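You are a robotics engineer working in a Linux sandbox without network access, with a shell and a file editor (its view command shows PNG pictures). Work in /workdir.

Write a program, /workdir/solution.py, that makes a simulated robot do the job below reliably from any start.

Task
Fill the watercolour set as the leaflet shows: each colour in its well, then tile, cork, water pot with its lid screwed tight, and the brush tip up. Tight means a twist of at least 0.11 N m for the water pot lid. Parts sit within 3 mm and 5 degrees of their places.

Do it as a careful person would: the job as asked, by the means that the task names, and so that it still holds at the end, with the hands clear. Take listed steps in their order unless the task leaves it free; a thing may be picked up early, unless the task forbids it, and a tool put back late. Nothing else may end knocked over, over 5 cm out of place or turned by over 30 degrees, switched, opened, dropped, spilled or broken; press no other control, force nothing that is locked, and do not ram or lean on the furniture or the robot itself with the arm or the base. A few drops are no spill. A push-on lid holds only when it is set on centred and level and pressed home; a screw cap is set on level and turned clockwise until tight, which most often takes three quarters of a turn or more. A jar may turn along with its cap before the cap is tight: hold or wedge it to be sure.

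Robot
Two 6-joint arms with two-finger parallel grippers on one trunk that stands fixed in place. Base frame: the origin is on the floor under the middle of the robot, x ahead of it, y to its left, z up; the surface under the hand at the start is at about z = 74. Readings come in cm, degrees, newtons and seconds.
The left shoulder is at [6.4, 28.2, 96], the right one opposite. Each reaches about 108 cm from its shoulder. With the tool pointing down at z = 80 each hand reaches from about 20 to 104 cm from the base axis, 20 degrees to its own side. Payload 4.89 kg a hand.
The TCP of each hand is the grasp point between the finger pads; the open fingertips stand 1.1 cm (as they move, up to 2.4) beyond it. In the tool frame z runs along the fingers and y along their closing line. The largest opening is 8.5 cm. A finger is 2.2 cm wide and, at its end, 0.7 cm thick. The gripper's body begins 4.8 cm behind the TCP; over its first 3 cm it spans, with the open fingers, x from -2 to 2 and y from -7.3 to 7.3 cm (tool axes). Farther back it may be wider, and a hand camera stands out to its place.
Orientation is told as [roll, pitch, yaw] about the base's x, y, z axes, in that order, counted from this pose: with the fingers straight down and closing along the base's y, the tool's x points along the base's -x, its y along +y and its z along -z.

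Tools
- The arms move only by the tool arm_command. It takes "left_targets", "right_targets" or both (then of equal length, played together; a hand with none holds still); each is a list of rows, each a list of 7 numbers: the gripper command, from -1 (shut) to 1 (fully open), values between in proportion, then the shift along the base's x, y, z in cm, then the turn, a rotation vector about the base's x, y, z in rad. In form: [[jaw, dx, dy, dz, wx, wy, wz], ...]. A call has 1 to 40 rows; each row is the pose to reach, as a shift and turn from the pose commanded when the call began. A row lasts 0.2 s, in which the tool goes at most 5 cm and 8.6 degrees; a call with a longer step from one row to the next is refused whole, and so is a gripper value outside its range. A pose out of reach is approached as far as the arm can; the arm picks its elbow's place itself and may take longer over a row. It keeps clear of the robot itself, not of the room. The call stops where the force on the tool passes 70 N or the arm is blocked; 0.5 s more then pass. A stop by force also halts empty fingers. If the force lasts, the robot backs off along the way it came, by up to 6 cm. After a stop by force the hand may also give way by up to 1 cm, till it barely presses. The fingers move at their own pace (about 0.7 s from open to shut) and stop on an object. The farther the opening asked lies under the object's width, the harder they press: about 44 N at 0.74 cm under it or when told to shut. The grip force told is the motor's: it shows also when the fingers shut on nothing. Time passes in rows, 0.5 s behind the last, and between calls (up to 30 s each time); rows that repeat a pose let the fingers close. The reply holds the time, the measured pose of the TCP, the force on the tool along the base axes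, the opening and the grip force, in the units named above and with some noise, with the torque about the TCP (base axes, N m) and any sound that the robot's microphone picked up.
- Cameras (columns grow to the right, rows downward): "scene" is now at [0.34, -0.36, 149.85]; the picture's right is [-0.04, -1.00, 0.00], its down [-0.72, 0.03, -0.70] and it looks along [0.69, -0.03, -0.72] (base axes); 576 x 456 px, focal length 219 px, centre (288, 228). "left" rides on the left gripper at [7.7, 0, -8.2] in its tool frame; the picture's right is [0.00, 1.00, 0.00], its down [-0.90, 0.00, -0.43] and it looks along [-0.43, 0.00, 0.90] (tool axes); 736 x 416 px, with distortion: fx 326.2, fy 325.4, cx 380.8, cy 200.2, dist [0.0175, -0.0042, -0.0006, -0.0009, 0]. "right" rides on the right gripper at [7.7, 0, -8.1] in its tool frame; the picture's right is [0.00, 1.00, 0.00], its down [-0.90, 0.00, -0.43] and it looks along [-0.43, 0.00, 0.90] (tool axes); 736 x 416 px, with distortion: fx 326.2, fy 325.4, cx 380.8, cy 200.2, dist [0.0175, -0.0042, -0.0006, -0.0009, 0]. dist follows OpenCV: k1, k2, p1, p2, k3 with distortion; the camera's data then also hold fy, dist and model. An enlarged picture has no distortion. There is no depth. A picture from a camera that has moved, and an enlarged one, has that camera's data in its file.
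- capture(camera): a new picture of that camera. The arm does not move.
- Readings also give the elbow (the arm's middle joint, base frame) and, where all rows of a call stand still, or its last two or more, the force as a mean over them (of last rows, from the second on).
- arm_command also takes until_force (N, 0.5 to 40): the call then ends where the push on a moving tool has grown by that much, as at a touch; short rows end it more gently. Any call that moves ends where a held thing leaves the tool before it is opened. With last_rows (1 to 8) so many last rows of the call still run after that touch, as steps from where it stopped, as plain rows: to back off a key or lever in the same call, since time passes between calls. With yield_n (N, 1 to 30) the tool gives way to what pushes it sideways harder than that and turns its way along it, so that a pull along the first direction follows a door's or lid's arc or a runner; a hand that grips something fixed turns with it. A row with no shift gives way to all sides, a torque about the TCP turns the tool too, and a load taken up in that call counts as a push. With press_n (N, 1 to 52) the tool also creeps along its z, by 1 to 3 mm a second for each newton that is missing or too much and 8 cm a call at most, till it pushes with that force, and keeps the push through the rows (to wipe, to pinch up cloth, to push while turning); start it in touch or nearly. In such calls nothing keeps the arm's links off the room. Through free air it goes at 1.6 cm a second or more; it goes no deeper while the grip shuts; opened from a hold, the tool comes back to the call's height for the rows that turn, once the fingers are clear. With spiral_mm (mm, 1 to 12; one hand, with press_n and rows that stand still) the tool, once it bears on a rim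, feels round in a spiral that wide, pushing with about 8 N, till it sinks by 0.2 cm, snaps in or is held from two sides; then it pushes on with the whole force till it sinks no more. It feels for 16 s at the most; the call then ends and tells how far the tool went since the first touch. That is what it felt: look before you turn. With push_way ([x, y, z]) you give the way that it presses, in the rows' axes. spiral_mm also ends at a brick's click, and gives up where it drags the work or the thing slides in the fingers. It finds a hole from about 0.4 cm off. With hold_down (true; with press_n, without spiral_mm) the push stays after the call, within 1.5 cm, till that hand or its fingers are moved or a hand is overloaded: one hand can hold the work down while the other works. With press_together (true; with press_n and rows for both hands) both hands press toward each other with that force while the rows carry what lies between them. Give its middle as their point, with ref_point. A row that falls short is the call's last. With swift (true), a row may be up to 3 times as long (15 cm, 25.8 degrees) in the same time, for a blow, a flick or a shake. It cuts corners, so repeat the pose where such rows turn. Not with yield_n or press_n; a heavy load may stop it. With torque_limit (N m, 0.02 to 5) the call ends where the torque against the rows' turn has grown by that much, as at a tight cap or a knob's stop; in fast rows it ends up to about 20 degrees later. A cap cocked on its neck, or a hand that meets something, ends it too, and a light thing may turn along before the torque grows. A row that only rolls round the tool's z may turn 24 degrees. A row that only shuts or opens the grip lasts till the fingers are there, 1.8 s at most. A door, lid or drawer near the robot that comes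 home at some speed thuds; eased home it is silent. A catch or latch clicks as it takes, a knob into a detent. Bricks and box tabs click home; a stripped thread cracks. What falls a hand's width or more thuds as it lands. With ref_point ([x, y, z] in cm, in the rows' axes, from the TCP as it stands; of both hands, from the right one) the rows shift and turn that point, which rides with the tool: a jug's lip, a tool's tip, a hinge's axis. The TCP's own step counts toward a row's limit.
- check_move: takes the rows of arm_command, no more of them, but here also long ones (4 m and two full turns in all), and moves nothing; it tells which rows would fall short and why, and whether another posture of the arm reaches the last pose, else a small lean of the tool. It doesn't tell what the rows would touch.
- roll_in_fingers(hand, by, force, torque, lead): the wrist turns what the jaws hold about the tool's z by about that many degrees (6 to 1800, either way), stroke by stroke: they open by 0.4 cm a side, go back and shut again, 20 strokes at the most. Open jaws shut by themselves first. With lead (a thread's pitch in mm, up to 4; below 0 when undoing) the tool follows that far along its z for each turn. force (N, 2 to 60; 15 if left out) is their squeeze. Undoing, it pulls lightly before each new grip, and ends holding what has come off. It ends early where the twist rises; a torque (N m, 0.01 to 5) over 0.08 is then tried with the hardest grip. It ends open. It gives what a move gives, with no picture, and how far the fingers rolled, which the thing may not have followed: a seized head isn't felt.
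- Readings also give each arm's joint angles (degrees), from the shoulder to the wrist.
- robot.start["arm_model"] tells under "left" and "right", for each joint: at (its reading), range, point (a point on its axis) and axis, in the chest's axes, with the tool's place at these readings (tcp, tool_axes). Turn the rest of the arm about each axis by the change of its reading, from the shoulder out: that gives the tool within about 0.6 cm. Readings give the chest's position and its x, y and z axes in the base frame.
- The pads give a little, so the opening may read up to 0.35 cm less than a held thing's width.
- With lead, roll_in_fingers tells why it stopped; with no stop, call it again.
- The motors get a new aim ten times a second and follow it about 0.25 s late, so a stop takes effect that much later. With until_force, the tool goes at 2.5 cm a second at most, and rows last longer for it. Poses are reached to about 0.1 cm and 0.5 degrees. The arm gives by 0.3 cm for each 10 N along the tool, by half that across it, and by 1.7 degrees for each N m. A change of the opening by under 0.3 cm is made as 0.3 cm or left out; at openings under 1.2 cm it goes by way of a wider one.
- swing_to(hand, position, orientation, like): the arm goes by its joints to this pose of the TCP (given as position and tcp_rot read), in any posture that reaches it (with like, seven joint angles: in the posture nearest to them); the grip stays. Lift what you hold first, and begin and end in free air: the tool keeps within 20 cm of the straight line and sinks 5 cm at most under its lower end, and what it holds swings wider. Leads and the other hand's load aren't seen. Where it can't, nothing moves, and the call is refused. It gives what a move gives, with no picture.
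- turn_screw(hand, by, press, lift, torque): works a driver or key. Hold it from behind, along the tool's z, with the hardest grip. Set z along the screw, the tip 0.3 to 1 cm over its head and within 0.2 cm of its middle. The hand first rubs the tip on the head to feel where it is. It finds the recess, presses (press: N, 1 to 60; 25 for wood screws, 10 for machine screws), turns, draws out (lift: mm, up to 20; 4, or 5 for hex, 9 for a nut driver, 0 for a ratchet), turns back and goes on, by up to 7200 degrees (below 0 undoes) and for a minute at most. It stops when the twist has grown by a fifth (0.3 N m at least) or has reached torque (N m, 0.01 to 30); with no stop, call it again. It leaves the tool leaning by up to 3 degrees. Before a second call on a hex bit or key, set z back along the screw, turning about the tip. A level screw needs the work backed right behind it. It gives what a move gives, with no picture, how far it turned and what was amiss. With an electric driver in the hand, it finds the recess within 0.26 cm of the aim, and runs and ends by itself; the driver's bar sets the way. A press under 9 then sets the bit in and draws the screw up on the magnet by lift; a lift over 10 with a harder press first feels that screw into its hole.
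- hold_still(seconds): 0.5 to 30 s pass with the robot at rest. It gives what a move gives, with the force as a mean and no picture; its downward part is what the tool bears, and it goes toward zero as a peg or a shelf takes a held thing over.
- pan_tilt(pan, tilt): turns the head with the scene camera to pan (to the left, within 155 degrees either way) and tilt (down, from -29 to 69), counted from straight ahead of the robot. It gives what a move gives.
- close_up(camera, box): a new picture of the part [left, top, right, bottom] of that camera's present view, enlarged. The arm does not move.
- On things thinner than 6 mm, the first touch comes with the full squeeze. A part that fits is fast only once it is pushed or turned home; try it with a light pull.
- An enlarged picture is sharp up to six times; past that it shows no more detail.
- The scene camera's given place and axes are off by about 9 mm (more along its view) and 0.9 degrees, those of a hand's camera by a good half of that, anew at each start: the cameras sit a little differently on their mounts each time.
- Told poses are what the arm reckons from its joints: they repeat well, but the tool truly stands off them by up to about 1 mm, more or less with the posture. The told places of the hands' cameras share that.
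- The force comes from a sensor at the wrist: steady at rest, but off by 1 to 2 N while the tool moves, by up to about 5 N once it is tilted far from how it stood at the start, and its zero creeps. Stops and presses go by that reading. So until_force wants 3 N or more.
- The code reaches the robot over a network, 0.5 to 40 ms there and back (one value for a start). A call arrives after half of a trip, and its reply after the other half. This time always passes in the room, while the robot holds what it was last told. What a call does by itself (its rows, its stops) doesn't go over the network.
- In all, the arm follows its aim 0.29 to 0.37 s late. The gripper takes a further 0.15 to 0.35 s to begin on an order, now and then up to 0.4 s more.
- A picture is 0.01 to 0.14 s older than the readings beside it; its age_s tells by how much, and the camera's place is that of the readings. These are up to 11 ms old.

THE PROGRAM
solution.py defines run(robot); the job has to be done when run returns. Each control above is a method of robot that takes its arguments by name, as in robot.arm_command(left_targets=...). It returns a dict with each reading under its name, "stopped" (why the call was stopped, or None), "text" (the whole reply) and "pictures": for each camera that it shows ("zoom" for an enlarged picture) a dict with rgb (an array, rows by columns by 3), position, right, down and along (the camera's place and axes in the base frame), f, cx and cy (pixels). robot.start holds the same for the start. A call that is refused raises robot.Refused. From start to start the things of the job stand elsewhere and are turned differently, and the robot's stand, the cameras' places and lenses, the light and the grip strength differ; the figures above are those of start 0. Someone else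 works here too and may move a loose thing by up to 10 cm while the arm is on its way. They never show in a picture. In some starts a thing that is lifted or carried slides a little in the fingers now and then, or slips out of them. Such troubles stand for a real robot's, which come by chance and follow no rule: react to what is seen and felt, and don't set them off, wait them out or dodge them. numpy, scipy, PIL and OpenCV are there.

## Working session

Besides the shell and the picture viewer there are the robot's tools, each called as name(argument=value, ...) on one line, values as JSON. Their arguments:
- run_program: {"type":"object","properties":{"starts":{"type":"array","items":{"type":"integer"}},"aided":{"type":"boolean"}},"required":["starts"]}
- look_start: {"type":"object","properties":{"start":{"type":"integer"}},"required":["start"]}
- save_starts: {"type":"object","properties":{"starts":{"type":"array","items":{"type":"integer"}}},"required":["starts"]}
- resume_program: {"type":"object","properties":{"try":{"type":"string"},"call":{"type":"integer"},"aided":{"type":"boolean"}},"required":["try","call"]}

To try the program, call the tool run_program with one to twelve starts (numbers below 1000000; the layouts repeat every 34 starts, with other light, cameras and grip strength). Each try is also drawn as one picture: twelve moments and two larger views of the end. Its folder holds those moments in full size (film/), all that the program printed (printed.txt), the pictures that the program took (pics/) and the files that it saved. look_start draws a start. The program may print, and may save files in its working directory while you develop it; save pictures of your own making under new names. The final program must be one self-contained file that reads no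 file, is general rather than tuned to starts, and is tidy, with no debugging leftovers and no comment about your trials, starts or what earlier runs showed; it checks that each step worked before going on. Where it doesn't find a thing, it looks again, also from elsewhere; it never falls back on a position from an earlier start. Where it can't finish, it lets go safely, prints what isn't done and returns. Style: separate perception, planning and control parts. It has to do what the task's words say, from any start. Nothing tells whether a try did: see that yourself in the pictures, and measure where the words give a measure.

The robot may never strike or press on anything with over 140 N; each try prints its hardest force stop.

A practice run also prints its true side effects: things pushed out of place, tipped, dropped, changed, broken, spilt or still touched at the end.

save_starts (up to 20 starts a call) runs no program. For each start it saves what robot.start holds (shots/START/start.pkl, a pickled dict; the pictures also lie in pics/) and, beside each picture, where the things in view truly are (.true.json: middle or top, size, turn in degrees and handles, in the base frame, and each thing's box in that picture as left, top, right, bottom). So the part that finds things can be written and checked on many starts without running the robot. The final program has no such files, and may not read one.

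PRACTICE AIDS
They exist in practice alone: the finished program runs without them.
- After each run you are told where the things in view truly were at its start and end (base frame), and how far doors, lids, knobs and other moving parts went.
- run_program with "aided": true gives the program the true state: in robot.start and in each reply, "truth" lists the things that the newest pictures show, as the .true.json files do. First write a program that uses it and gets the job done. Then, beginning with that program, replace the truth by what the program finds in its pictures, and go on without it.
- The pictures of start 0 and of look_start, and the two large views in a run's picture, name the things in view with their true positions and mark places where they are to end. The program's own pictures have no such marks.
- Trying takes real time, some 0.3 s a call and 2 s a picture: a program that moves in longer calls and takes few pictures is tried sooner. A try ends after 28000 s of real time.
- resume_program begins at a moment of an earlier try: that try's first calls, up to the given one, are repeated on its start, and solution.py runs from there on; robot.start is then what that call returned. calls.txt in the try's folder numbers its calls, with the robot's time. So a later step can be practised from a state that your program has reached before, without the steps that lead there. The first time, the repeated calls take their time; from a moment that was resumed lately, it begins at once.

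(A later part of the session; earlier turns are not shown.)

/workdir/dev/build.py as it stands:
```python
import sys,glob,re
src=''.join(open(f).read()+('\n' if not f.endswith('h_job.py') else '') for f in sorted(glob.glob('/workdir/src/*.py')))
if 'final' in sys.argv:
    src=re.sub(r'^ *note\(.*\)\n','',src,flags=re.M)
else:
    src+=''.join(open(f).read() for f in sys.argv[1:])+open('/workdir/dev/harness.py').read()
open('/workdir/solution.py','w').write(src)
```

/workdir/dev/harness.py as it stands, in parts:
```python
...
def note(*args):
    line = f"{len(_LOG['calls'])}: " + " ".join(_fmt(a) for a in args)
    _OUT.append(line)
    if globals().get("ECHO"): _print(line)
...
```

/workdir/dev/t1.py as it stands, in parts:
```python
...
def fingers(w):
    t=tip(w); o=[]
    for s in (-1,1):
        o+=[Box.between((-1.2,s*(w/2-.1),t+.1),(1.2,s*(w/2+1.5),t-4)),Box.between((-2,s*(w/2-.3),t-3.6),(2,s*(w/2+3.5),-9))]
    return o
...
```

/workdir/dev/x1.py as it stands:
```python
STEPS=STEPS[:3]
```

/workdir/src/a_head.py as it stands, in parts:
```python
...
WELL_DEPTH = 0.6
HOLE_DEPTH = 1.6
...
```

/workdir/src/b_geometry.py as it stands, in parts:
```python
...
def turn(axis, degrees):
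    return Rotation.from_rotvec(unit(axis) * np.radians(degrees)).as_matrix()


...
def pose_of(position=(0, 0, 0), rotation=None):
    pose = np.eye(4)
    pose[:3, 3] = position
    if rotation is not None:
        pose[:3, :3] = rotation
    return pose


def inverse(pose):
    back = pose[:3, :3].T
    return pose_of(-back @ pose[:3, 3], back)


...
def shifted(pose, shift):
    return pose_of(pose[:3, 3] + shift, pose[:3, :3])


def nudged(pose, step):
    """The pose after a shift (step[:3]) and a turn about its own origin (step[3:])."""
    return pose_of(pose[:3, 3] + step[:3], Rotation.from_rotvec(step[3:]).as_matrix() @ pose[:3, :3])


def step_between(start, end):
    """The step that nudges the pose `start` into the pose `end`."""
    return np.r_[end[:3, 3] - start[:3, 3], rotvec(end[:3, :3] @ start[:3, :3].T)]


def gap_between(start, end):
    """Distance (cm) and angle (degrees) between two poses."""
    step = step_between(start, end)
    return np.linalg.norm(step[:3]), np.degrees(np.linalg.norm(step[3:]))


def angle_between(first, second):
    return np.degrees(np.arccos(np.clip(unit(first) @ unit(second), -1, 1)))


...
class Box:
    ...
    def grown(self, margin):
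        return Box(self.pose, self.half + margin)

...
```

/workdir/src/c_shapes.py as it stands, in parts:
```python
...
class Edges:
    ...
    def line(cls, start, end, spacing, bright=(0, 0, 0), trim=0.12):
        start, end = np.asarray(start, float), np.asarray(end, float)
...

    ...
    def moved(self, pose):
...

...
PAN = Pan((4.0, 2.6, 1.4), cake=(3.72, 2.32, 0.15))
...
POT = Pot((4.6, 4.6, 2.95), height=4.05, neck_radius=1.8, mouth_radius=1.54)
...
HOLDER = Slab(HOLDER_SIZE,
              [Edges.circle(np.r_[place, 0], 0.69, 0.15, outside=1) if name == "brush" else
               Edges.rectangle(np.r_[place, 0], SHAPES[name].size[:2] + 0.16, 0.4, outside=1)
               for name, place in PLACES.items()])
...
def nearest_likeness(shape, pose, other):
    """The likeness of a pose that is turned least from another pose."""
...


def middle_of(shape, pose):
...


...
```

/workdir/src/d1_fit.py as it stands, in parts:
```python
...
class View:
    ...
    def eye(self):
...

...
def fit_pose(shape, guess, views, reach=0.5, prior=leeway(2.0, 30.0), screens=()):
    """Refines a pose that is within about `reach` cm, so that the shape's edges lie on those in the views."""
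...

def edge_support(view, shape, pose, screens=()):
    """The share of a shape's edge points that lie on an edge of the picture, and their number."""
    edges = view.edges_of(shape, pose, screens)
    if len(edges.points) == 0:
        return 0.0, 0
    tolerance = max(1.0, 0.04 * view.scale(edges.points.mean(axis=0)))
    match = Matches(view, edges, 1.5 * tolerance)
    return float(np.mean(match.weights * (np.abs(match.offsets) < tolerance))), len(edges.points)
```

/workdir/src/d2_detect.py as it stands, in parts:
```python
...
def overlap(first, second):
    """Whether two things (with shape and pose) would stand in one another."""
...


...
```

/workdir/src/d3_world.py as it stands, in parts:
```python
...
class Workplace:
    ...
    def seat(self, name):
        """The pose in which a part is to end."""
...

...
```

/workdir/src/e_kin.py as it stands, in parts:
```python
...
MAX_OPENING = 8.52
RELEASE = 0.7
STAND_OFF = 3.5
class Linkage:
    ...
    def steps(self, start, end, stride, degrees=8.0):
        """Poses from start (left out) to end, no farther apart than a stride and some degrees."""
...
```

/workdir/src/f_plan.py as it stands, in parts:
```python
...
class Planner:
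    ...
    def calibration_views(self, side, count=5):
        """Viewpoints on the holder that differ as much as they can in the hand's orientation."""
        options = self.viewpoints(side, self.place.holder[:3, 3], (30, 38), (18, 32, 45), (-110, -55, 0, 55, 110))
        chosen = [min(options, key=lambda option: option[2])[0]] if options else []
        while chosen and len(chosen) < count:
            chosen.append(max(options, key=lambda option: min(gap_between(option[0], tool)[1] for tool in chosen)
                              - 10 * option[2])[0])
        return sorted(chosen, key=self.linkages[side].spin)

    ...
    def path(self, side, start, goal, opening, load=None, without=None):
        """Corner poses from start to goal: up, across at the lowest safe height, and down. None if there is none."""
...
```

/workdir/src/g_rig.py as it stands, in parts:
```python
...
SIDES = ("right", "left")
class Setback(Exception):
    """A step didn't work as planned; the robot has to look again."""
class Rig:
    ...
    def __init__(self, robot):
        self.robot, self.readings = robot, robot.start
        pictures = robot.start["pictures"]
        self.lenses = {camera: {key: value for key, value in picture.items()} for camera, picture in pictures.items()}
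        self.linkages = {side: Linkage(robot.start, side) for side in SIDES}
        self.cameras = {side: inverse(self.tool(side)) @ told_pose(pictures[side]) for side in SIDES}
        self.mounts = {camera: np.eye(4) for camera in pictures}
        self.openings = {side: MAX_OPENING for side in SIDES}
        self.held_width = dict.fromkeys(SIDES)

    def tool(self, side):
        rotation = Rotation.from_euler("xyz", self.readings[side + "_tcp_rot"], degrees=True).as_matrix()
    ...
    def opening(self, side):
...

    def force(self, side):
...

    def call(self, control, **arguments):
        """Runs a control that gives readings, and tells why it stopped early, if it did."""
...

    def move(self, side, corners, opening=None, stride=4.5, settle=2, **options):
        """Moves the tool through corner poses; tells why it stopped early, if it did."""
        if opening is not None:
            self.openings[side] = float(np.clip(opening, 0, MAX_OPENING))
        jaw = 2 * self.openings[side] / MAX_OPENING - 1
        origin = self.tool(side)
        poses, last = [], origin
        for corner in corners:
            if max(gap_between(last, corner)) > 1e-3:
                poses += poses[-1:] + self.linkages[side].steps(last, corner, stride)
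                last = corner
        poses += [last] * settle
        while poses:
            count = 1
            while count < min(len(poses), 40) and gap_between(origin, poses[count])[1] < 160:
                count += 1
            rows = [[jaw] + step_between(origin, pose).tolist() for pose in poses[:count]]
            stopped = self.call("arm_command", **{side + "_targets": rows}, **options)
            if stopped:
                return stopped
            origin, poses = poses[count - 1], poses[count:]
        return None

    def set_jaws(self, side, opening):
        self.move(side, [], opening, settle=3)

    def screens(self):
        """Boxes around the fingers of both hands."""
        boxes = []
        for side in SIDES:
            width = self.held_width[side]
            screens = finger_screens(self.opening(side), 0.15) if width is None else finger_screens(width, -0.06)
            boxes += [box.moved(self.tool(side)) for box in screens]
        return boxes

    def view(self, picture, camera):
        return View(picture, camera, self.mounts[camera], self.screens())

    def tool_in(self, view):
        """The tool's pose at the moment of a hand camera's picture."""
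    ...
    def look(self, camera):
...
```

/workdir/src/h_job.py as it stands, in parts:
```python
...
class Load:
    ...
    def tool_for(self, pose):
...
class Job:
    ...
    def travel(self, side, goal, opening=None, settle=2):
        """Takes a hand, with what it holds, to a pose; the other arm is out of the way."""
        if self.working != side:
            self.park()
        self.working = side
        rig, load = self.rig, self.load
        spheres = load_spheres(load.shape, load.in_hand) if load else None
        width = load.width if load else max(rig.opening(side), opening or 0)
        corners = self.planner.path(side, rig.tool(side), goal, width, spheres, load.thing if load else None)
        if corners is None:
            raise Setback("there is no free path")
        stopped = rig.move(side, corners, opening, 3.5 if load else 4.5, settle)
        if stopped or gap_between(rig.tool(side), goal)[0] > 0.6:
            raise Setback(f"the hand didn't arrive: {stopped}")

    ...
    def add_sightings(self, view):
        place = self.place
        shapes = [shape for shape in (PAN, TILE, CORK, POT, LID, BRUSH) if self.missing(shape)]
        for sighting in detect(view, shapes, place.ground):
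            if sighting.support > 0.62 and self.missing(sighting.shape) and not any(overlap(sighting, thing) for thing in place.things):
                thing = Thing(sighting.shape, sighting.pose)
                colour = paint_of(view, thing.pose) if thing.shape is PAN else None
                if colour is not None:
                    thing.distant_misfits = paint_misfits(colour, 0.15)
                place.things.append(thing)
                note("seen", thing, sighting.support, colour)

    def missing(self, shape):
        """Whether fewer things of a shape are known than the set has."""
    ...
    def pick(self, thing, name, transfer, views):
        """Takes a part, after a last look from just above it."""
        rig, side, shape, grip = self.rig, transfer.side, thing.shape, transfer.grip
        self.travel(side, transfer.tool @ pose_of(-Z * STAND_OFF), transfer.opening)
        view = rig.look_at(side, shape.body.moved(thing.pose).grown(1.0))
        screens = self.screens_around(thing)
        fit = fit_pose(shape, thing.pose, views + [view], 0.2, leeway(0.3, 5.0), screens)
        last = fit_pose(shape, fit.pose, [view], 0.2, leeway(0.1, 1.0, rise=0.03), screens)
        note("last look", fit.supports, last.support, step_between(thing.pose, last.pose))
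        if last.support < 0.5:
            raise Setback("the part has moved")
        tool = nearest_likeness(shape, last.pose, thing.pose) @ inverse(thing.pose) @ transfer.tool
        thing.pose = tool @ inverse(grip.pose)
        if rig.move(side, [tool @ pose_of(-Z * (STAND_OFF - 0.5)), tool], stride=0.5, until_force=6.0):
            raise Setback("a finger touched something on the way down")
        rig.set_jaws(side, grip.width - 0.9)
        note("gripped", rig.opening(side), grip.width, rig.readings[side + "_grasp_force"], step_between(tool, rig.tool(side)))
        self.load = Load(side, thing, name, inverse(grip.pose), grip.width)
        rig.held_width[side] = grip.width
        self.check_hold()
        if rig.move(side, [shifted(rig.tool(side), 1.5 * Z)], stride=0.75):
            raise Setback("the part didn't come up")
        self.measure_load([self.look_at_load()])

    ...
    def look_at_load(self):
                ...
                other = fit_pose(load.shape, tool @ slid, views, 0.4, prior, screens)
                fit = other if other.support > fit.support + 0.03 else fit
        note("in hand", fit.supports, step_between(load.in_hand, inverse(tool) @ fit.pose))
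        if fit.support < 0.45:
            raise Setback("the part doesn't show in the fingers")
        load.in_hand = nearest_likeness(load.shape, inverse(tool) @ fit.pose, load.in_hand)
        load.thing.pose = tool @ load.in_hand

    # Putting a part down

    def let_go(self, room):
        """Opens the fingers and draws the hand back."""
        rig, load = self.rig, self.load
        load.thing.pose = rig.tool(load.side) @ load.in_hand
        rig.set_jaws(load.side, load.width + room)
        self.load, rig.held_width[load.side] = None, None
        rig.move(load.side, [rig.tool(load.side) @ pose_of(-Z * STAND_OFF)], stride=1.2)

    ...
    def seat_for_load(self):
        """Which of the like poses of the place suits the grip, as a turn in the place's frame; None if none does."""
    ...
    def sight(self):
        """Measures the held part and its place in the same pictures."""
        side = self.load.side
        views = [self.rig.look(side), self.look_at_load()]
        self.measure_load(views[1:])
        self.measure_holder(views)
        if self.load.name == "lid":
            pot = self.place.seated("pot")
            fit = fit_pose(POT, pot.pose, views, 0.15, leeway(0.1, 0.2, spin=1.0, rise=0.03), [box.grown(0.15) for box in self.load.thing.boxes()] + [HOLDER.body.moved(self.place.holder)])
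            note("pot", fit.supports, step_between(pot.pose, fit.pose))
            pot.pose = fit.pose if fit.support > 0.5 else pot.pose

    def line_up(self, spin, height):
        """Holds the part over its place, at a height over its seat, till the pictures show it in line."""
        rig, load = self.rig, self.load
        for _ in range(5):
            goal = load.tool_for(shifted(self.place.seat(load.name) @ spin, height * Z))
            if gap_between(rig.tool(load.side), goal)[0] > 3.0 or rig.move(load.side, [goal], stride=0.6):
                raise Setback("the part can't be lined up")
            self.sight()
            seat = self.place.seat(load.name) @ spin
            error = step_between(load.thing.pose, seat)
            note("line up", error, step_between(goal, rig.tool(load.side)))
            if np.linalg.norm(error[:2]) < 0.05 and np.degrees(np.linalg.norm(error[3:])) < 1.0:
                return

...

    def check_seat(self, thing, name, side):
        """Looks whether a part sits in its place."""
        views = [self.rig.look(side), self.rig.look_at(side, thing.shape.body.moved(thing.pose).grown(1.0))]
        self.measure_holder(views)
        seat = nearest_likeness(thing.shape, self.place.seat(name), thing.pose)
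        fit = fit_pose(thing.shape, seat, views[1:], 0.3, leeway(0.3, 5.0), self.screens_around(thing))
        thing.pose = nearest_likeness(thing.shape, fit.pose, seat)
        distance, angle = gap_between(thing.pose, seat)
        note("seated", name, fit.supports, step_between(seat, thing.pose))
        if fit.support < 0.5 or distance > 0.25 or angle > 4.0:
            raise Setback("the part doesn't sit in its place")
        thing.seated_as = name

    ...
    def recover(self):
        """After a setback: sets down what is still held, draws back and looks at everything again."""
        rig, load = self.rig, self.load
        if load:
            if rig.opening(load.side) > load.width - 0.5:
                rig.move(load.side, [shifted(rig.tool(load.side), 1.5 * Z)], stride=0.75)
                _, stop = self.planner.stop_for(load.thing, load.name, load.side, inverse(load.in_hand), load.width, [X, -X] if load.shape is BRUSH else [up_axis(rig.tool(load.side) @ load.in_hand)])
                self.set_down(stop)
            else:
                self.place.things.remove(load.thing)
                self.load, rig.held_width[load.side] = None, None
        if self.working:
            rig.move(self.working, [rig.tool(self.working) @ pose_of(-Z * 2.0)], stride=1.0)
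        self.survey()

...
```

```bash
cd /workdir && python3 - <<'E'
def sub(p,a,b,n=1):
    s=open(p).read(); assert a in s,(p,a); open(p,'w').write(s.replace(a,b) if n==0 else s.replace(a,b,n))
def between(p,a,b,new):
    s=open(p).read(); i=s.index(a); j=s.index(b,i); open(p,'w').write(s[:i]+new+s[j:])
open('dev/ed.py','w').write('''def sub(p,a,b,n=1):
    p='/workdir/src/'+p+'.py'; s=open(p).read(); assert a in s,(p,a); open(p,'w').write(s.replace(a,b) if n==0 else s.replace(a,b,n))
def between(p,a,b,new):
    p='/workdir/src/'+p+'.py'; s=open(p).read(); i=s.index(a); j=s.index(b,i) if b else len(s); open(p,'w').write(s[:i]+new+s[j:])
''')
E
cat > /tmp/e.py <<'E'
exec(open('/workdir/dev/ed.py').read())
# rig: follow the commanded pose
sub('g_rig','''        self.held_width = dict.fromkeys(SIDES)
''','''        self.held_width = dict.fromkeys(SIDES)
        self.aims = {side: self.tool(side) for side in SIDES}
''')
sub('g_rig',"self.lenses = {camera: {key: value for key, value in picture.items()} for camera, picture in pictures.items()}","self.lenses = dict(pictures)")
between('g_rig','    def move(self','    def set_jaws','''    def move(self, side, corners, opening=None, stride=4.5, settle=2, **options):
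        """Moves the tool through corner poses; tells why it stopped early, if it did.

        Rows count from the pose last commanded, which isn't told: `aims` follows it, drawn toward the readings.
        """
        if opening is not None:
            self.openings[side] = float(np.clip(opening, 0, MAX_OPENING))
        jaw = 2 * self.openings[side] / MAX_OPENING - 1
        poses, last = [], self.aims[side]
        for corner in corners:
            if max(gap_between(last, corner)) > 1e-3:
                poses += poses[-1:] + self.linkages[side].steps(last, corner, stride)
                last = corner
        poses += [last] * settle
        while poses:
            origin, count = self.aims[side], 1
            while count < min(len(poses), 40) and gap_between(origin, poses[count])[1] < 160:
                count += 1
            rows = [[jaw] + step_between(origin, pose).tolist() for pose in poses[:count]]
            stopped = self.call("arm_command", **{side + "_targets": rows}, **options)
            self.aims[side], poses = poses[count - 1], poses[count:]
            if stopped or "press_n" in options:
                self.aims[side] = self.tool(side)
                return stopped
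        self.aims[side] = nudged(self.aims[side], 0.3 * step_between(self.aims[side], self.tool(side)))
        return None

    def lift(self, side, height):
        return self.move(side, [shifted(self.aims[side], height * Z)], stride=0.75)

    def draw_back(self, side, length):
        return self.move(side, [self.aims[side] @ pose_of(-Z * length)], stride=1.2)

    def roll(self, side, **arguments):
        stopped = self.call("roll_in_fingers", hand=side, **arguments)
        self.aims[side], self.openings[side] = self.tool(side), self.opening(side)
        return stopped

''')
sub('f_plan','''            chosen.append(max(options, key=lambda option: min(gap_between(option[0], tool)[1] for tool in chosen)
                              - 10 * option[2])[0])
''','''            chosen.append(max(options, key=lambda option: min(unlike(option[0], tool) for tool in chosen) - 10 * option[2])[0])
''')
sub('f_plan','''(30, 38), (18, 32, 45), (-110, -55, 0, 55, 110))
''','''(30, 38), (10, 24, 38), (-100, -50, 0, 50, 100))

        def unlike(first, second):
            return gap_between(first, second)[1] + 2.5 * angle_between(first[2, :3], second[2, :3])

''')
between('h_job','        if rig.move(side, [shifted(rig.tool(side), 1.5 * Z)], stride=0.75):','    # Putting a part down','''        if rig.lift(side, 1.5):
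            raise Setback("the part didn't come up")
        self.measure_load(rig.look(side))

    def check_hold(self):
        load = self.load
        if not -0.45 < self.rig.opening(load.side) - load.width < 0.3:
            raise Setback("the part isn't held as it should be")

    def measure_load(self, view):
        """Finds how the part sits in the fingers."""
        self.check_hold()
        load, tool = self.load, self.rig.tool_in(view)
        fit = fit_in_hand(load.shape, tool, load.in_hand, view, [HOLDER.body.moved(self.place.holder).grown(-0.05)])
        note("in hand", fit.supports, step_between(load.in_hand, inverse(tool) @ fit.pose))
        if fit.support < 0.45:
            raise Setback("the part doesn't show in the fingers")
        load.in_hand = nearest_likeness(load.shape, inverse(tool) @ fit.pose, load.in_hand)
        load.thing.pose = tool @ load.in_hand

''')
sub('h_job',"rig.move(load.side, [rig.tool(load.side) @ pose_of(-Z * STAND_OFF)], stride=1.2)","rig.draw_back(load.side, STAND_OFF)")
sub('h_job',"self.measure_load([self.look_at_load()])","self.measure_load(rig.look(load.side))")
sub('h_job','''        views = [self.rig.look(side), self.look_at_load()]
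        self.measure_load(views[1:])
''','''        views = [self.rig.look(side)]
        self.measure_load(views[0])
''')
between('h_job','    def line_up(','    def check_seat','''    def tool_over_seat(self, spin, height):
        return self.load.tool_for(shifted(self.place.seat(self.load.name) @ spin, height * Z))

    def line_up(self, spin, height):
        """Holds the part over its place, at a height over its seat, till the pictures show it in line."""
        for _ in range(3):
            goal = self.tool_over_seat(spin, height)
            if gap_between(self.rig.tool(self.load.side), goal)[0] > 3.0 or self.rig.move(self.load.side, [goal], stride=0.6):
                raise Setback("the part can't be lined up")
            self.sight()
            distance, angle = gap_between(goal, self.tool_over_seat(spin, height))
            if distance < 0.12 and angle < 1.5:
                return

    def lower(self, spin, depth):
        """Lowers the part by touch, feeling for the opening if it meets the rim; tells whether it went in."""
        rig, side = self.rig, self.load.side
        seated = self.tool_over_seat(spin, 0)
        stopped = rig.move(side, [shifted(seated, (depth + 0.2) * Z), shifted(seated, -0.3 * Z)], stride=0.1, settle=1, until_force=4.0)
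        note("down", bool(stopped), rig.force(side), step_between(seated, rig.tool(side)))
        if rig.tool(side)[2, 3] - seated[2, 3] > 0.2 and self.load.name != "lid":
            self.check_hold()
            rig.move(side, [], settle=5, press_n=9.0, spiral_mm=3.0, push_way=[0.0, 0.0, -1.0])
            note("spiral", rig.force(side), step_between(seated, rig.tool(side)))
        return rig.tool(side)[2, 3] - seated[2, 3] < depth - 0.25 or self.load.name == "lid"

    def insert(self):
        """Puts the held part into its place and lets go of it."""
        rig, load = self.rig, self.load
        side, name = load.side, load.name
        spin = self.seat_for_load()
        if spin is None:
            raise Setback("the grip doesn't suit the place")
        depth = {"brush": HOLE_DEPTH, "lid": POT.height - POT.size[2] - 0.1}.get(name, WELL_DEPTH)
        self.travel(side, self.tool_over_seat(spin, depth + 1.8))
        self.sight()
        for attempt in range(3):
            self.line_up(spin, depth + 0.4)
            if self.lower(spin, depth):
                break
            rig.lift(side, 0.5)
            self.sight()
        else:
            raise Setback("the part doesn't go into its place")
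        if name == "lid":
            self.screw_lid()
        self.let_go(RELEASE)
        self.check_seat(load.thing, name, side)

    def screw_lid(self):
        rig, side = self.rig, self.load.side
        rig.look(side)
        rig.move(side, [], settle=4, press_n=6.0)
        note("pressed", rig.force(side), rig.tool(side)[:3, 3])
        rig.roll(side, by=720.0, force=20.0, torque=0.2, lead=2.0)
        note("rolled", rig.force(side), rig.tool(side), rig.opening(side))

''')
sub('h_job',"rig.move(load.side, [shifted(rig.tool(load.side), 1.5 * Z)], stride=0.75)","rig.lift(load.side, 1.5)")
sub('h_job',"rig.move(self.working, [rig.tool(self.working) @ pose_of(-Z * 2.0)], stride=1.0)","rig.draw_back(self.working, 2.0)")
sub('h_job',"corners = self.planner.path(side, rig.tool(side)","corners = self.planner.path(side, rig.aims[side]")
sub('d1_fit','def edge_support(','''def fit_in_hand(shape, tool, in_hand, view, screens):
    """The pose of a held part. It is taken to sit as deep and as straight as before, unless it has plainly slid."""
    def prior(shift, depth, pitch):
        axes = np.kron(np.eye(2), tool[:3, :3])
        return axes @ np.diag(np.r_[shift, 0.08, depth, np.radians([0.7, pitch, 0.7])] ** -2.0) @ axes.T

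    steady = best = fit_pose(shape, tool @ in_hand, [view], 0.25, prior(0.3, 0.02, 0.2), screens)
    middle = pose_of(middle_of(shape, in_hand))
    slides = itertools.product((0, -0.5, 0.5), (0, 0.4), (0, -12, 12, -25, 25)) if steady.support < 0.65 else [(0, 0, 0)]
    for x, z, pitch in slides:
        guess = pose_of((x, 0, z)) @ middle @ pose_of(rotation=turn(Y, pitch)) @ inverse(middle) @ in_hand
        slid = fit_pose(shape, tool @ guess, [view], 0.4, prior(0.5, 0.5, 10.0), screens)
        distance, angle = gap_between(steady.pose, nearest_likeness(shape, slid.pose, steady.pose))
        if slid.support > max(best.support, steady.support + 0.04) and (distance > 0.2 or angle > 2.5):
            best = slid
    return best


def edge_support(''')
sub('h_job',"            if sighting.support > 0.62 and self.missing(sighting.shape) and not any(overlap(sighting, thing) for thing in place.things):","            if sighting.support > 0.62 and (sighting.shape is PAN or self.missing(sighting.shape)) and not any(overlap(sighting, thing) for thing in place.things):")
E
python3 /tmp/e.py && echo 'STEPS=STEPS[12:]' > dev/x1.py && python3 dev/build.py dev/x1.py
```

```text
(no output)
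```

run_program(starts=[0])

```text
start 0: the program ran to its end; ended at 295 s after 156 calls; force stops 0; side effects: none; picture: runs/008_start0/film.png
truly, at the start (base frame, cm): pan holder middle [79.6, -7.0, 76.0], turned -90.0 degrees; yellow paint pan middle [62.3, -22.0, 74.8], turned -135.0 degrees; orange paint pan middle [70.2, 35.3, 74.8], turned 50.0 degrees; red paint pan middle [66.8, -48.8, 74.8], turned 32.0 degrees; pink paint pan middle [56.4, 3.0, 74.8], turned -101.0 degrees; purple paint pan middle [67.7, -41.3, 75.7], turned 174.0 degrees; blue paint pan middle [66.1, 18.1, 75.3], turned 124.0 degrees; teal paint pan middle [81.9, 13.5, 75.7], turned -82.0 degrees; green paint pan middle [74.8, -39.8, 75.7], turned -178.0 degrees; brown paint pan middle [80.9, 35.4, 74.8], turned -126.0 degrees; beige paint pan middle [87.3, -47.7, 75.5], turned -53.0 degrees; grey paint pan middle [92.7, -18.5, 75.7], turned 75.0 degrees; black paint pan middle [78.7, 27.1, 75.7], turned 4.0 degrees; mixing tile middle [91.8, 26.0, 75.7], turned -112.0 degrees; cork dabbing block middle [91.7, 14.6, 76.0], turned 14.0 degrees; square water pot middle [82.8, -33.2, 76.9], turned -160.0 degrees
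truly, at the end (base frame, cm): pan holder middle [79.4, -7.0, 76.0], turned -90.0 degrees; yellow paint pan middle [62.3, -22.0, 74.8], turned -135.0 degrees; orange paint pan middle [70.2, 35.3, 74.8], turned 50.0 degrees; red paint pan middle [66.8, -48.8, 74.8], turned 32.0 degrees; pink paint pan middle [56.4, 3.0, 74.8], turned -101.0 degrees; purple paint pan middle [67.7, -41.3, 75.7], turned 174.0 degrees; blue paint pan middle [66.1, 18.1, 75.3], turned 124.0 degrees; teal paint pan middle [81.9, 13.5, 75.7], turned -82.0 degrees; green paint pan middle [74.8, -39.8, 75.7], turned -178.0 degrees; brown paint pan middle [80.9, 35.4, 74.8], turned -126.0 degrees; beige paint pan middle [87.3, -47.7, 75.5], turned -53.0 degrees; grey paint pan middle [92.7, -18.5, 75.7], turned 75.0 degrees; black paint pan middle [78.7, 27.1, 75.7], turned 4.0 degrees; mixing tile middle [73.9, 1.2, 77.2], turned 90.0 degrees; cork dabbing block middle [73.8, -7.2, 77.5], turned 90.0 degrees; square water pot middle [73.8, -13.6, 78.4], turned 179.0 degrees
tile: the part has moved
The set is filled.
real 232 cpu 21
```

```bash
cd /workdir && cut -c1-330 runs/008*/notes.txt | grep -v "seen" | sed 's/stopped in row.*as far along as the tool got/STOP/'
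```

```text
6: find_set 0.94 0.69
35: calibration [0.95 0.98 0.97 0.95 0.97 0.95 0.95 0.98 0.99 0.98 0.96]
35: holder [79.66 -6.98 77.10] 0.09 board [83.14 -6.97 74.90] 0.07
40: inspect tile(91.82,26.05,75.75 h-22 t0) [0.94 0.82] 3 tile(91.77,26.05,75.79 h158 t0)
40: transfer tile left 3.79 6.80 5.00 <91.8,26.1,77.8 h-112 z[0.0, -0.0, -1.0]> None
42: last look [0.94 0.82 0.02] 0.06 [-0.6 0.1 0.0mm 0.0 -0.1 0.1d]
42: PRINT tile: the part has moved
55: inspect tile(84.72,21.43,75.72 h-19 t0) [0.77 0.92] 3 tile(84.63,21.45,75.77 h-19 t0)
55: transfer tile left 3.64 6.80 5.00 <84.6,21.4,77.8 h-109 z[0.0, -0.0, -1.0]> None
57: last look [0.77 0.92 0.88] 0.91 [0.0 0.1 -0.3mm -0.0 0.1 -0.0d]
59: gripped 5.00 5.00 35.90 [-0.2 -0.1 0.1mm -0.2 0.0 -0.2d]
61: in hand [0.82] [0.2 0.1 -0.1mm -0.0 -0.2 -0.1d]
64: in hand [0.83] [-0.1 -0.0 0.0mm -0.0 -0.1 -0.0d]
64: holder [0.89] [-0.6 0.1 -0.1mm -0.0 -0.0 -0.0d]
66: in hand [0.88] [-0.0 0.0 0.0mm -0.0 -0.0 0.0d]
66: holder [0.89] [-0.2 0.0 0.1mm -0.0 0.0 -0.1d]
67:   text arm_command STOP
67: down True [0.30 -0.60 0.80] [0.2 0.5 -0.4mm -0.1 -0.1 -0.1d]
71: holder [0.91 0.95] [-0.0 -0.2 0.0mm -0.1 -0.0 0.0d]
71: seated tile [0.88] [-0.3 0.1 -0.4mm 0.0 -0.1 -0.1d]
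75: inspect cork(91.82,14.67,75.95 h-76 t0) [0.75 0.87] 3 cork(91.67,14.62,76.09 h104 t1)
75: transfer cork left 2.97 5.40 3.60 <91.7,14.7,78.2 h104 z[-0.0, -0.02, -1.0]> None
77: last look [0.75 0.87 0.82] 0.82 [-0.0 -0.4 -0.4mm -0.4 -0.3 0.1d]
79: gripped 3.60 3.60 42.70 [-0.2 -0.0 0.0mm 0.2 -0.1 0.3d]
81: in hand [0.68] [-0.4 -0.2 0.4mm -0.0 4.9 0.0d]
83: in hand [0.77] [0.3 0.3 0.3mm 0.1 -4.0 0.2d]
83: holder [0.86] [0.5 0.2 0.1mm 0.0 0.0 -0.0d]
85: in hand [0.92] [-0.0 0.0 5.2mm -0.1 -0.1 -0.0d]
85: holder [0.88] [-0.3 0.3 0.1mm 0.0 -0.0 0.0d]
87: in hand [0.81] [-0.0 0.0 0.0mm -0.0 0.0 -0.1d]
87: holder [0.89] [0.2 -0.2 -0.0mm -0.0 -0.0 -0.0d]
88: down False [-0.20 -0.10 3.20] [0.1 -0.1 -1.5mm -0.1 -0.3 0.1d]
92: holder [0.94 0.98] [-0.1 0.0 -0.0mm 0.1 -0.0 0.0d]
92: seated cork [1.00] [0.2 -0.1 -1.7mm 0.3 -0.3 0.0d]
97: inspect pot(83.06,-33.27,76.32 h110 t0) [0.93 0.95] 3 pot(82.87,-33.21,76.51 h-160 t0)
97: transfer pot right 0.86 6.40 4.60 <82.9,-33.2,78.3 h-160 z[0.0, 0.0, -1.0]> None
99: last look [0.92 0.95 0.84] 0.91 [0.3 0.2 -0.3mm 0.0 0.2 0.0d]
101: gripped 4.60 4.60 42.90 [0.5 0.1 0.0mm -0.0 -0.0 0.2d]
103: in hand [0.81] [0.5 -0.2 0.2mm -0.1 -0.0 -0.1d]
105: in hand [0.84] [-0.1 -0.0 0.1mm 0.0 -0.0 0.0d]
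105: holder [0.94] [0.9 -0.3 0.4mm 0.0 0.0 -0.0d]
107: in hand [0.84] [-0.1 0.0 0.0mm 0.0 -0.0 -0.0d]
107: holder [0.95] [-0.0 -0.1 -0.1mm -0.0 -0.0 -0.1d]
108:   text arm_command STOP
108: down True [0.20 0.20 0.40] [-0.2 0.1 -0.5mm -0.0 0.0 0.1d]
112: holder [0.94 0.98] [-0.1 -0.2 -0.2mm 0.0 -0.0 0.1d]
112: seated pot [0.92] [-0.6 0.4 -0.3mm 0.1 0.1 0.0d]
116: inspect lid(80.88,-40.74,75.70 h-95 t0) [0.97 0.92] 3 lid(80.98,-40.81,75.66 h-94 t1)
116: transfer lid right 0.64 6.07 4.27 <81.0,-40.8,77.5 h176 z[-0.0, 0.02, -1.0]> None
118: last look [0.99 0.97 0.96] 0.96 [-0.1 -0.2 -0.1mm -0.7 1.4 1.1d]
120: gripped 4.28 4.27 36.00 [0.6 -0.4 0.5mm 0.2 -0.3 -0.0d]
122: in hand [0.87] [1.0 -0.3 0.0mm 0.2 -0.0 -0.0d]
124: in hand [0.84] [-1.2 -0.0 1.4mm 0.3 -2.9 0.0d]
124: holder [0.90] [0.3 0.4 0.2mm 0.1 -0.0 0.0d]
124: pot [0.95] [0.0 0.0 0.0mm 0.0 0.0 0.1d]
126: in hand [0.86] [-0.1 -0.1 0.0mm 0.2 -0.0 0.0d]
126: holder [0.97] [-0.1 -0.2 -0.1mm 0.0 -0.0 -0.0d]
126: pot [0.97] [-0.0 -0.0 0.0mm 0.0 0.0 -0.0d]
127:   text arm_command STOP
127: down True [0.40 0.40 1.40] [0.5 0.0 3.3mm -0.0 -0.2 -0.1d]
129: pressed [-0.70 -0.10 6.50] [74.19 -13.52 82.52]
130:   text roll_in_fingers fingers rolled: 510.0 | strokes: 4 | stopped: the grip shut on nothing
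130: rolled [0.10 -0.40 0.00] <74.7,-13.9,83.5 h-135 z[-0.07, 0.01, -1.0]> 0.00
134: holder [0.96 0.98] [-0.9 0.6 -0.2mm 0.1 -0.1 -0.2d]
134: seated lid [0.97] [0.1 -0.9 -0.1mm 0.5 -0.3 -0.0d]
138: inspect brush(95.42,-7.87,76.10 h-2 t88) [0.95 0.89] 3 brush(94.97,-7.87,76.55 h0 t90)
138: transfer brush right 11.79 3.08 1.28 <94.7,-6.8,78.1 h-83 z[0.13, 0.61, -0.78]> None
140: last look [0.94 0.90 0.96] 1.00 [-0.1 -0.5 0.0mm 0.1 -0.0 0.1d]
142: gripped 1.28 1.28 32.10 [0.0 0.3 0.3mm -0.1 0.1 0.1d]
144: in hand [0.82] [-0.2 -0.4 0.0mm 0.1 -0.0 0.2d]
147: in hand [0.92] [-0.1 -0.0 0.0mm -0.0 -0.0 -0.0d]
147: holder [0.93] [-0.1 0.2 0.5mm 0.1 -0.1 -0.0d]
149: in hand [0.90] [-0.0 0.1 0.0mm -0.0 -0.0 -0.0d]
149: holder [0.93] [0.0 0.1 -0.4mm 0.1 -0.0 0.0d]
150:   text arm_command STOP
150: down True [-0.70 1.10 0.50] [-0.3 -0.0 15.6mm -0.1 -0.1 0.2d]
151:   text arm_command the right tool went since the first touch: [-0.15, -0.23, 0.0] | stopped in row 5 (right hand): it sank and bears again, or is held from two sides; the commanded pose is now the measured one
151: spiral [-0.50 0.80 1.30] [-1.9 -2.7 -0.6mm 1.0 -0.3 1.8d]
155: holder [0.93 0.97] [-0.7 -1.3 0.3mm 0.2 -0.1 -0.1d]
155: seated brush [0.97] [-0.1 0.6 -0.8mm 0.1 -0.1 0.0d]
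156: PRINT The set is filled.
```

View /workdir/runs/008_start0/film.png

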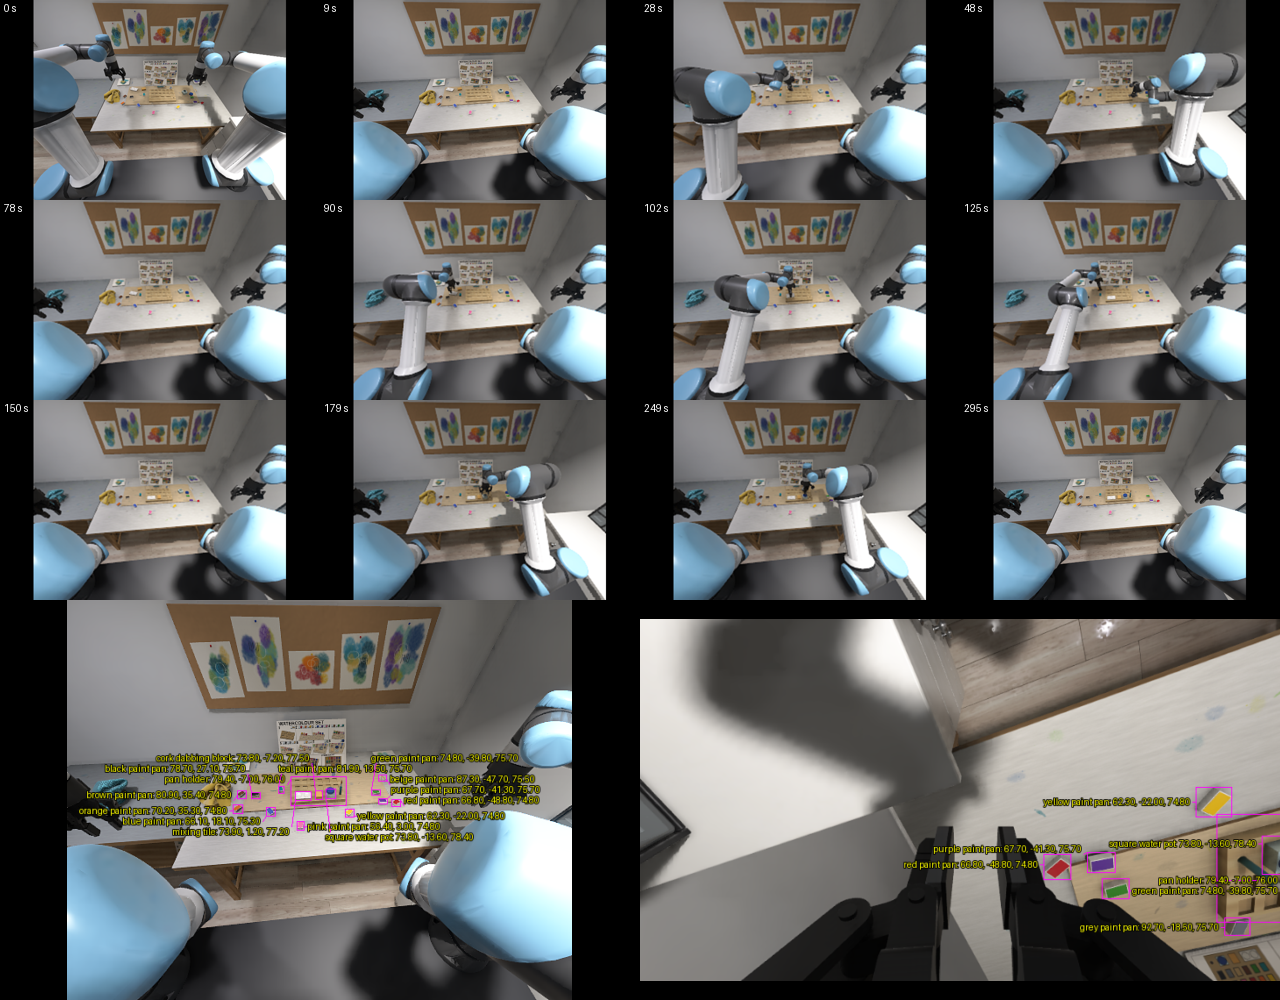

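```bash
cd /workdir && cat > dev/x2.py <<'E'

def experiment(robot):
    def show(tag,r): note(tag, r['stopped'] and r['stopped'][:90], np.array(r['right_position']), np.array(r['right_tcp_rot']), np.array(r['right_contact_force']), np.array(r['right_moment']), r['right_grip_width'], r['right_grasp_force'])
    jaw=2*(4.27-.9)/8.52-1
    def roll(deg,step,jaw=jaw,**k):
        n=int(abs(deg)/step); rows=[[jaw,0,0,0,0,0,-np.radians(deg)*(i+1)/n] for i in range(n)]
        r=robot.arm_command(right_targets=rows+rows[-1:],**k); show(f'roll {deg}',r); return r
    show('start',robot.start)
    r=robot.arm_command(right_targets=[[jaw,0,0,0,0,0,0]]*4,press_n=4.0); show('press',r)
    for stroke in range(3):
        for i in range(5 if stroke==0 else 10):
            r=roll(30,6,press_n=4.0,torque_limit=0.2)
            if r['stopped']: break
        if r['stopped']: break
        robot.capture(camera='right')
        op=2*5.3/8.52-1
        show('open',robot.arm_command(right_targets=[[op,0,0,0,0,0,0]]*3))
        roll(-150,15,op); roll(-150,15,op)
        show('shut',robot.arm_command(right_targets=[[jaw,0,0,0,0,0,0]]*3))
    show('hold',robot.hold_still(seconds=0.5))
    for i in range(4): roll(1,1,press_n=4.0)
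    robot.capture(camera='right'); robot.capture(camera='scene')
E
python3 dev/build.py dev/x2.py; sed -n 125,132p runs/008*/calls.txt | cut -c1-200
```

```text
125 198.5 s arm_command
126 198.6 s capture
127 202.6 s arm_command
128 202.7 s capture
129 204.2 s arm_command
130 249.3 s roll_in_fingers
131 251.2 s arm_command
132 252.9 s arm_command
```

resume_program(try="008_start0", call=127)

```text
start 0: the program ran to its end; ended at 265 s after 37 calls; force stops 0; side effects: pan lid is still touched; picture: runs/009_start0/film.png
truly, at the start (base frame, cm): pan holder middle [79.6, -7.0, 76.0], turned -90.0 degrees; yellow paint pan middle [62.3, -22.0, 74.8], turned -135.0 degrees; orange paint pan middle [70.2, 35.3, 74.8], turned 50.0 degrees; red paint pan middle [66.8, -48.8, 74.8], turned 32.0 degrees; pink paint pan middle [56.4, 3.0, 74.8], turned -101.0 degrees; purple paint pan middle [67.7, -41.3, 75.7], turned 174.0 degrees; blue paint pan middle [66.1, 18.1, 75.3], turned 124.0 degrees; teal paint pan middle [81.9, 13.5, 75.7], turned -82.0 degrees; green paint pan middle [74.8, -39.8, 75.7], turned -178.0 degrees; brown paint pan middle [80.9, 35.4, 74.8], turned -126.0 degrees; beige paint pan middle [87.3, -47.7, 75.5], turned -53.0 degrees; grey paint pan middle [92.7, -18.5, 75.7], turned 75.0 degrees; black paint pan middle [78.7, 27.1, 75.7], turned 4.0 degrees; mixing tile middle [91.8, 26.0, 75.7], turned -112.0 degrees; cork dabbing block middle [91.7, 14.6, 76.0], turned 14.0 degrees; square water pot middle [82.8, -33.2, 76.9], turned -160.0 degrees
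truly, at the end (base frame, cm): pan holder middle [79.7, -6.9, 76.0], turned -90.0 degrees; yellow paint pan middle [62.3, -22.0, 74.8], turned -135.0 degrees; orange paint pan middle [70.2, 35.3, 74.8], turned 51.0 degrees; pink paint pan middle [56.4, 3.0, 74.8], turned -101.0 degrees; purple paint pan middle [67.7, -41.3, 75.7], turned 174.0 degrees; blue paint pan middle [66.1, 18.1, 75.3], turned 124.0 degrees; teal paint pan middle [81.9, 13.5, 75.7], turned -82.0 degrees; brown paint pan middle [80.9, 35.4, 74.8], turned -126.0 degrees; grey paint pan middle [92.7, -18.5, 75.7], turned 75.0 degrees; black paint pan middle [78.7, 27.1, 75.7], turned 4.0 degrees; mixing tile middle [74.1, 1.3, 77.2], turned 90.0 degrees; cork dabbing block middle [74.1, -7.1, 77.5], turned 90.0 degrees; square water pot middle [74.1, -13.5, 78.4], turned 179.0 degrees; pocket brush middle [94.9, -7.7, 76.4], turned 0.0 degrees; water pot lid middle [74.1, -13.5, 80.1], turned 13.0 degrees; watercolour board middle [83.1, -7.0, 75.0], turned -90.0 degrees
real 58 cpu 1
```

```bash
cd /workdir && cut -c1-260 runs/009*/notes.txt
```

```text
0: start stopped in row 17 (right hand): the force on the tool changed by as much as was asked; the [74.21 -13.54 82.54] [0.70 2.80 15.00] [0.40 0.40 1.40] [-0.01 0.00 -0.01] 4.28 35.40
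1: press None [74.19 -13.54 82.52] [0.80 2.70 15.00] [-0.40 -0.20 4.80] [0.04 -0.15 -0.02] 4.28 35.90
2: roll 30 None [74.21 -13.59 82.51] [0.60 2.80 -14.80] [-1.30 -3.10 4.50] [-0.22 -0.12 0.04] 4.28 35.80
3: roll 30 None [74.14 -13.66 82.47] [0.40 2.70 -44.80] [-0.80 -5.50 3.60] [-0.28 0.03 0.02] 4.28 35.40
4: roll 30 None [74.09 -13.71 82.49] [0.30 2.50 -74.90] [-2.50 -6.00 3.90] [-0.21 0.07 0.03] 4.28 35.80
5: roll 30 None [73.99 -13.68 82.44] [0.70 2.40 -104.70] [-3.90 -5.70 4.00] [-0.16 0.14 0.01] 4.28 35.90
6: roll 30 None [73.98 -13.62 82.41] [0.60 2.50 -134.70] [-5.80 -3.00 3.70] [-0.02 0.22 0.03] 4.28 35.50
8: open None [73.97 -13.62 82.41] [0.60 2.50 -134.70] [-0.10 -0.80 -0.60] [0.13 -0.01 0.01] 5.36 0.10
9: roll -150 None [74.16 -13.53 82.43] [1.00 3.00 15.10] [-0.20 -0.60 0.00] [0.09 -0.02 -0.02] 5.36 0.00
10: roll -150 None [74.14 -13.52 82.43] [0.70 3.00 165.30] [0.30 -0.40 -0.80] [0.05 0.04 0.00] 5.36 0.00
11: shut None [74.12 -13.52 82.33] [0.70 3.00 165.30] [0.10 -0.20 -0.40] [0.02 0.02 0.01] 4.28 36.40
12: roll 30 None [74.11 -13.52 82.30] [0.80 3.00 135.20] [-0.40 -0.40 4.10] [0.03 0.09 0.02] 4.28 36.60
13: roll 30 None [74.10 -13.52 82.27] [0.80 3.00 105.30] [-0.70 -0.10 3.20] [-0.02 0.08 0.03] 4.28 37.20
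14: roll 30 None [74.09 -13.53 82.25] [0.80 3.00 75.20] [-1.70 -0.80 4.90] [0.04 0.13 0.02] 4.28 36.20
15: roll 30 None [74.08 -13.53 82.22] [0.80 3.00 45.00] [-0.60 -0.60 4.30] [0.06 0.04 0.02] 4.28 36.10
16: roll 30 None [74.08 -13.56 82.20] [0.80 3.10 15.10] [-1.10 0.10 4.00] [0.08 0.04 0.01] 4.28 36.20
17: roll 30 None [74.10 -13.54 82.18] [0.70 3.30 -14.80] [-3.60 0.40 3.70] [-0.08 0.11 0.04] 4.28 36.00
18: roll 30 None [74.06 -13.51 82.15] [0.80 3.00 -45.00] [-1.70 0.10 3.70] [0.02 0.07 0.04] 4.28 36.10
19: roll 30 None [74.11 -13.48 82.14] [0.70 3.00 -75.00] [-1.40 0.10 4.20] [-0.02 -0.05 0.01] 4.28 36.30
20: roll 30 None [74.12 -13.47 82.12] [0.70 3.10 -105.00] [-0.70 -0.20 3.30] [-0.01 0.05 0.05] 4.28 36.40
21: roll 30 None [74.14 -13.47 82.09] [0.70 3.10 -134.70] [-1.30 0.40 3.50] [0.01 0.05 0.03] 4.28 36.20
23: open None [74.15 -13.51 81.86] [0.70 3.10 -134.70] [0.10 -0.20 0.00] [0.03 0.02 0.01] 5.28 0.00
24: roll -150 None [74.15 -13.51 81.81] [0.70 3.10 15.20] [-0.40 0.10 -0.50] [-0.01 -0.05 0.01] 5.28 0.00
25: roll -150 None [74.13 -13.51 81.82] [0.90 3.10 165.10] [0.20 -0.20 -0.50] [0.03 0.03 0.00] 5.28 0.10
26: shut None [74.13 -13.51 81.83] [0.90 3.10 165.10] [0.10 -0.20 0.60] [0.03 0.04 0.01] 4.28 35.30
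27: roll 30 None [74.14 -13.49 81.81] [1.00 3.10 135.20] [-0.70 -0.60 3.50] [0.01 0.08 0.03] 4.28 35.30
28: roll 30 None [74.15 -13.49 81.78] [1.00 3.00 105.20] [-1.30 -0.90 5.60] [0.03 0.05 0.03] 4.28 35.10
29: roll 30 None [74.11 -13.53 81.76] [0.80 3.10 75.30] [-0.80 -1.00 3.60] [0.09 0.25 0.20] 4.28 35.20
30:   text arm_command stopped in row 3 (right hand): the torque grew by the amount asked; the commanded pose is now the measured one
30: roll 30 stopped in row 3 (right hand): the torque grew by the amount asked; the commanded pose is  [74.14 -13.51 81.76] [0.90 3.00 72.10] [0.30 0.10 0.10] [0.10 0.01 -0.21] 4.28 34.30
31: hold None [74.14 -13.51 81.76] [0.90 3.00 72.40] [0.00 0.20 0.10] [0.08 0.06 -0.19] 4.28 43.00
32: roll 1 None [74.16 -13.47 81.75] [0.80 3.00 72.00] [-1.50 -0.20 5.50] [0.02 0.01 0.01] 4.28 42.70
33: roll 1 None [74.18 -13.46 81.75] [0.70 3.00 71.10] [-0.50 -0.10 3.60] [0.04 -0.02 0.02] 4.28 42.70
34: roll 1 None [74.17 -13.48 81.76] [1.10 3.00 69.90] [-1.60 0.20 5.30] [0.05 -0.02 0.10] 4.28 42.90
35: roll 1 None [74.16 -13.48 81.75] [0.90 3.00 69.30] [-1.10 -0.40 4.10] [-0.03 0.03 0.21] 4.28 43.10
```

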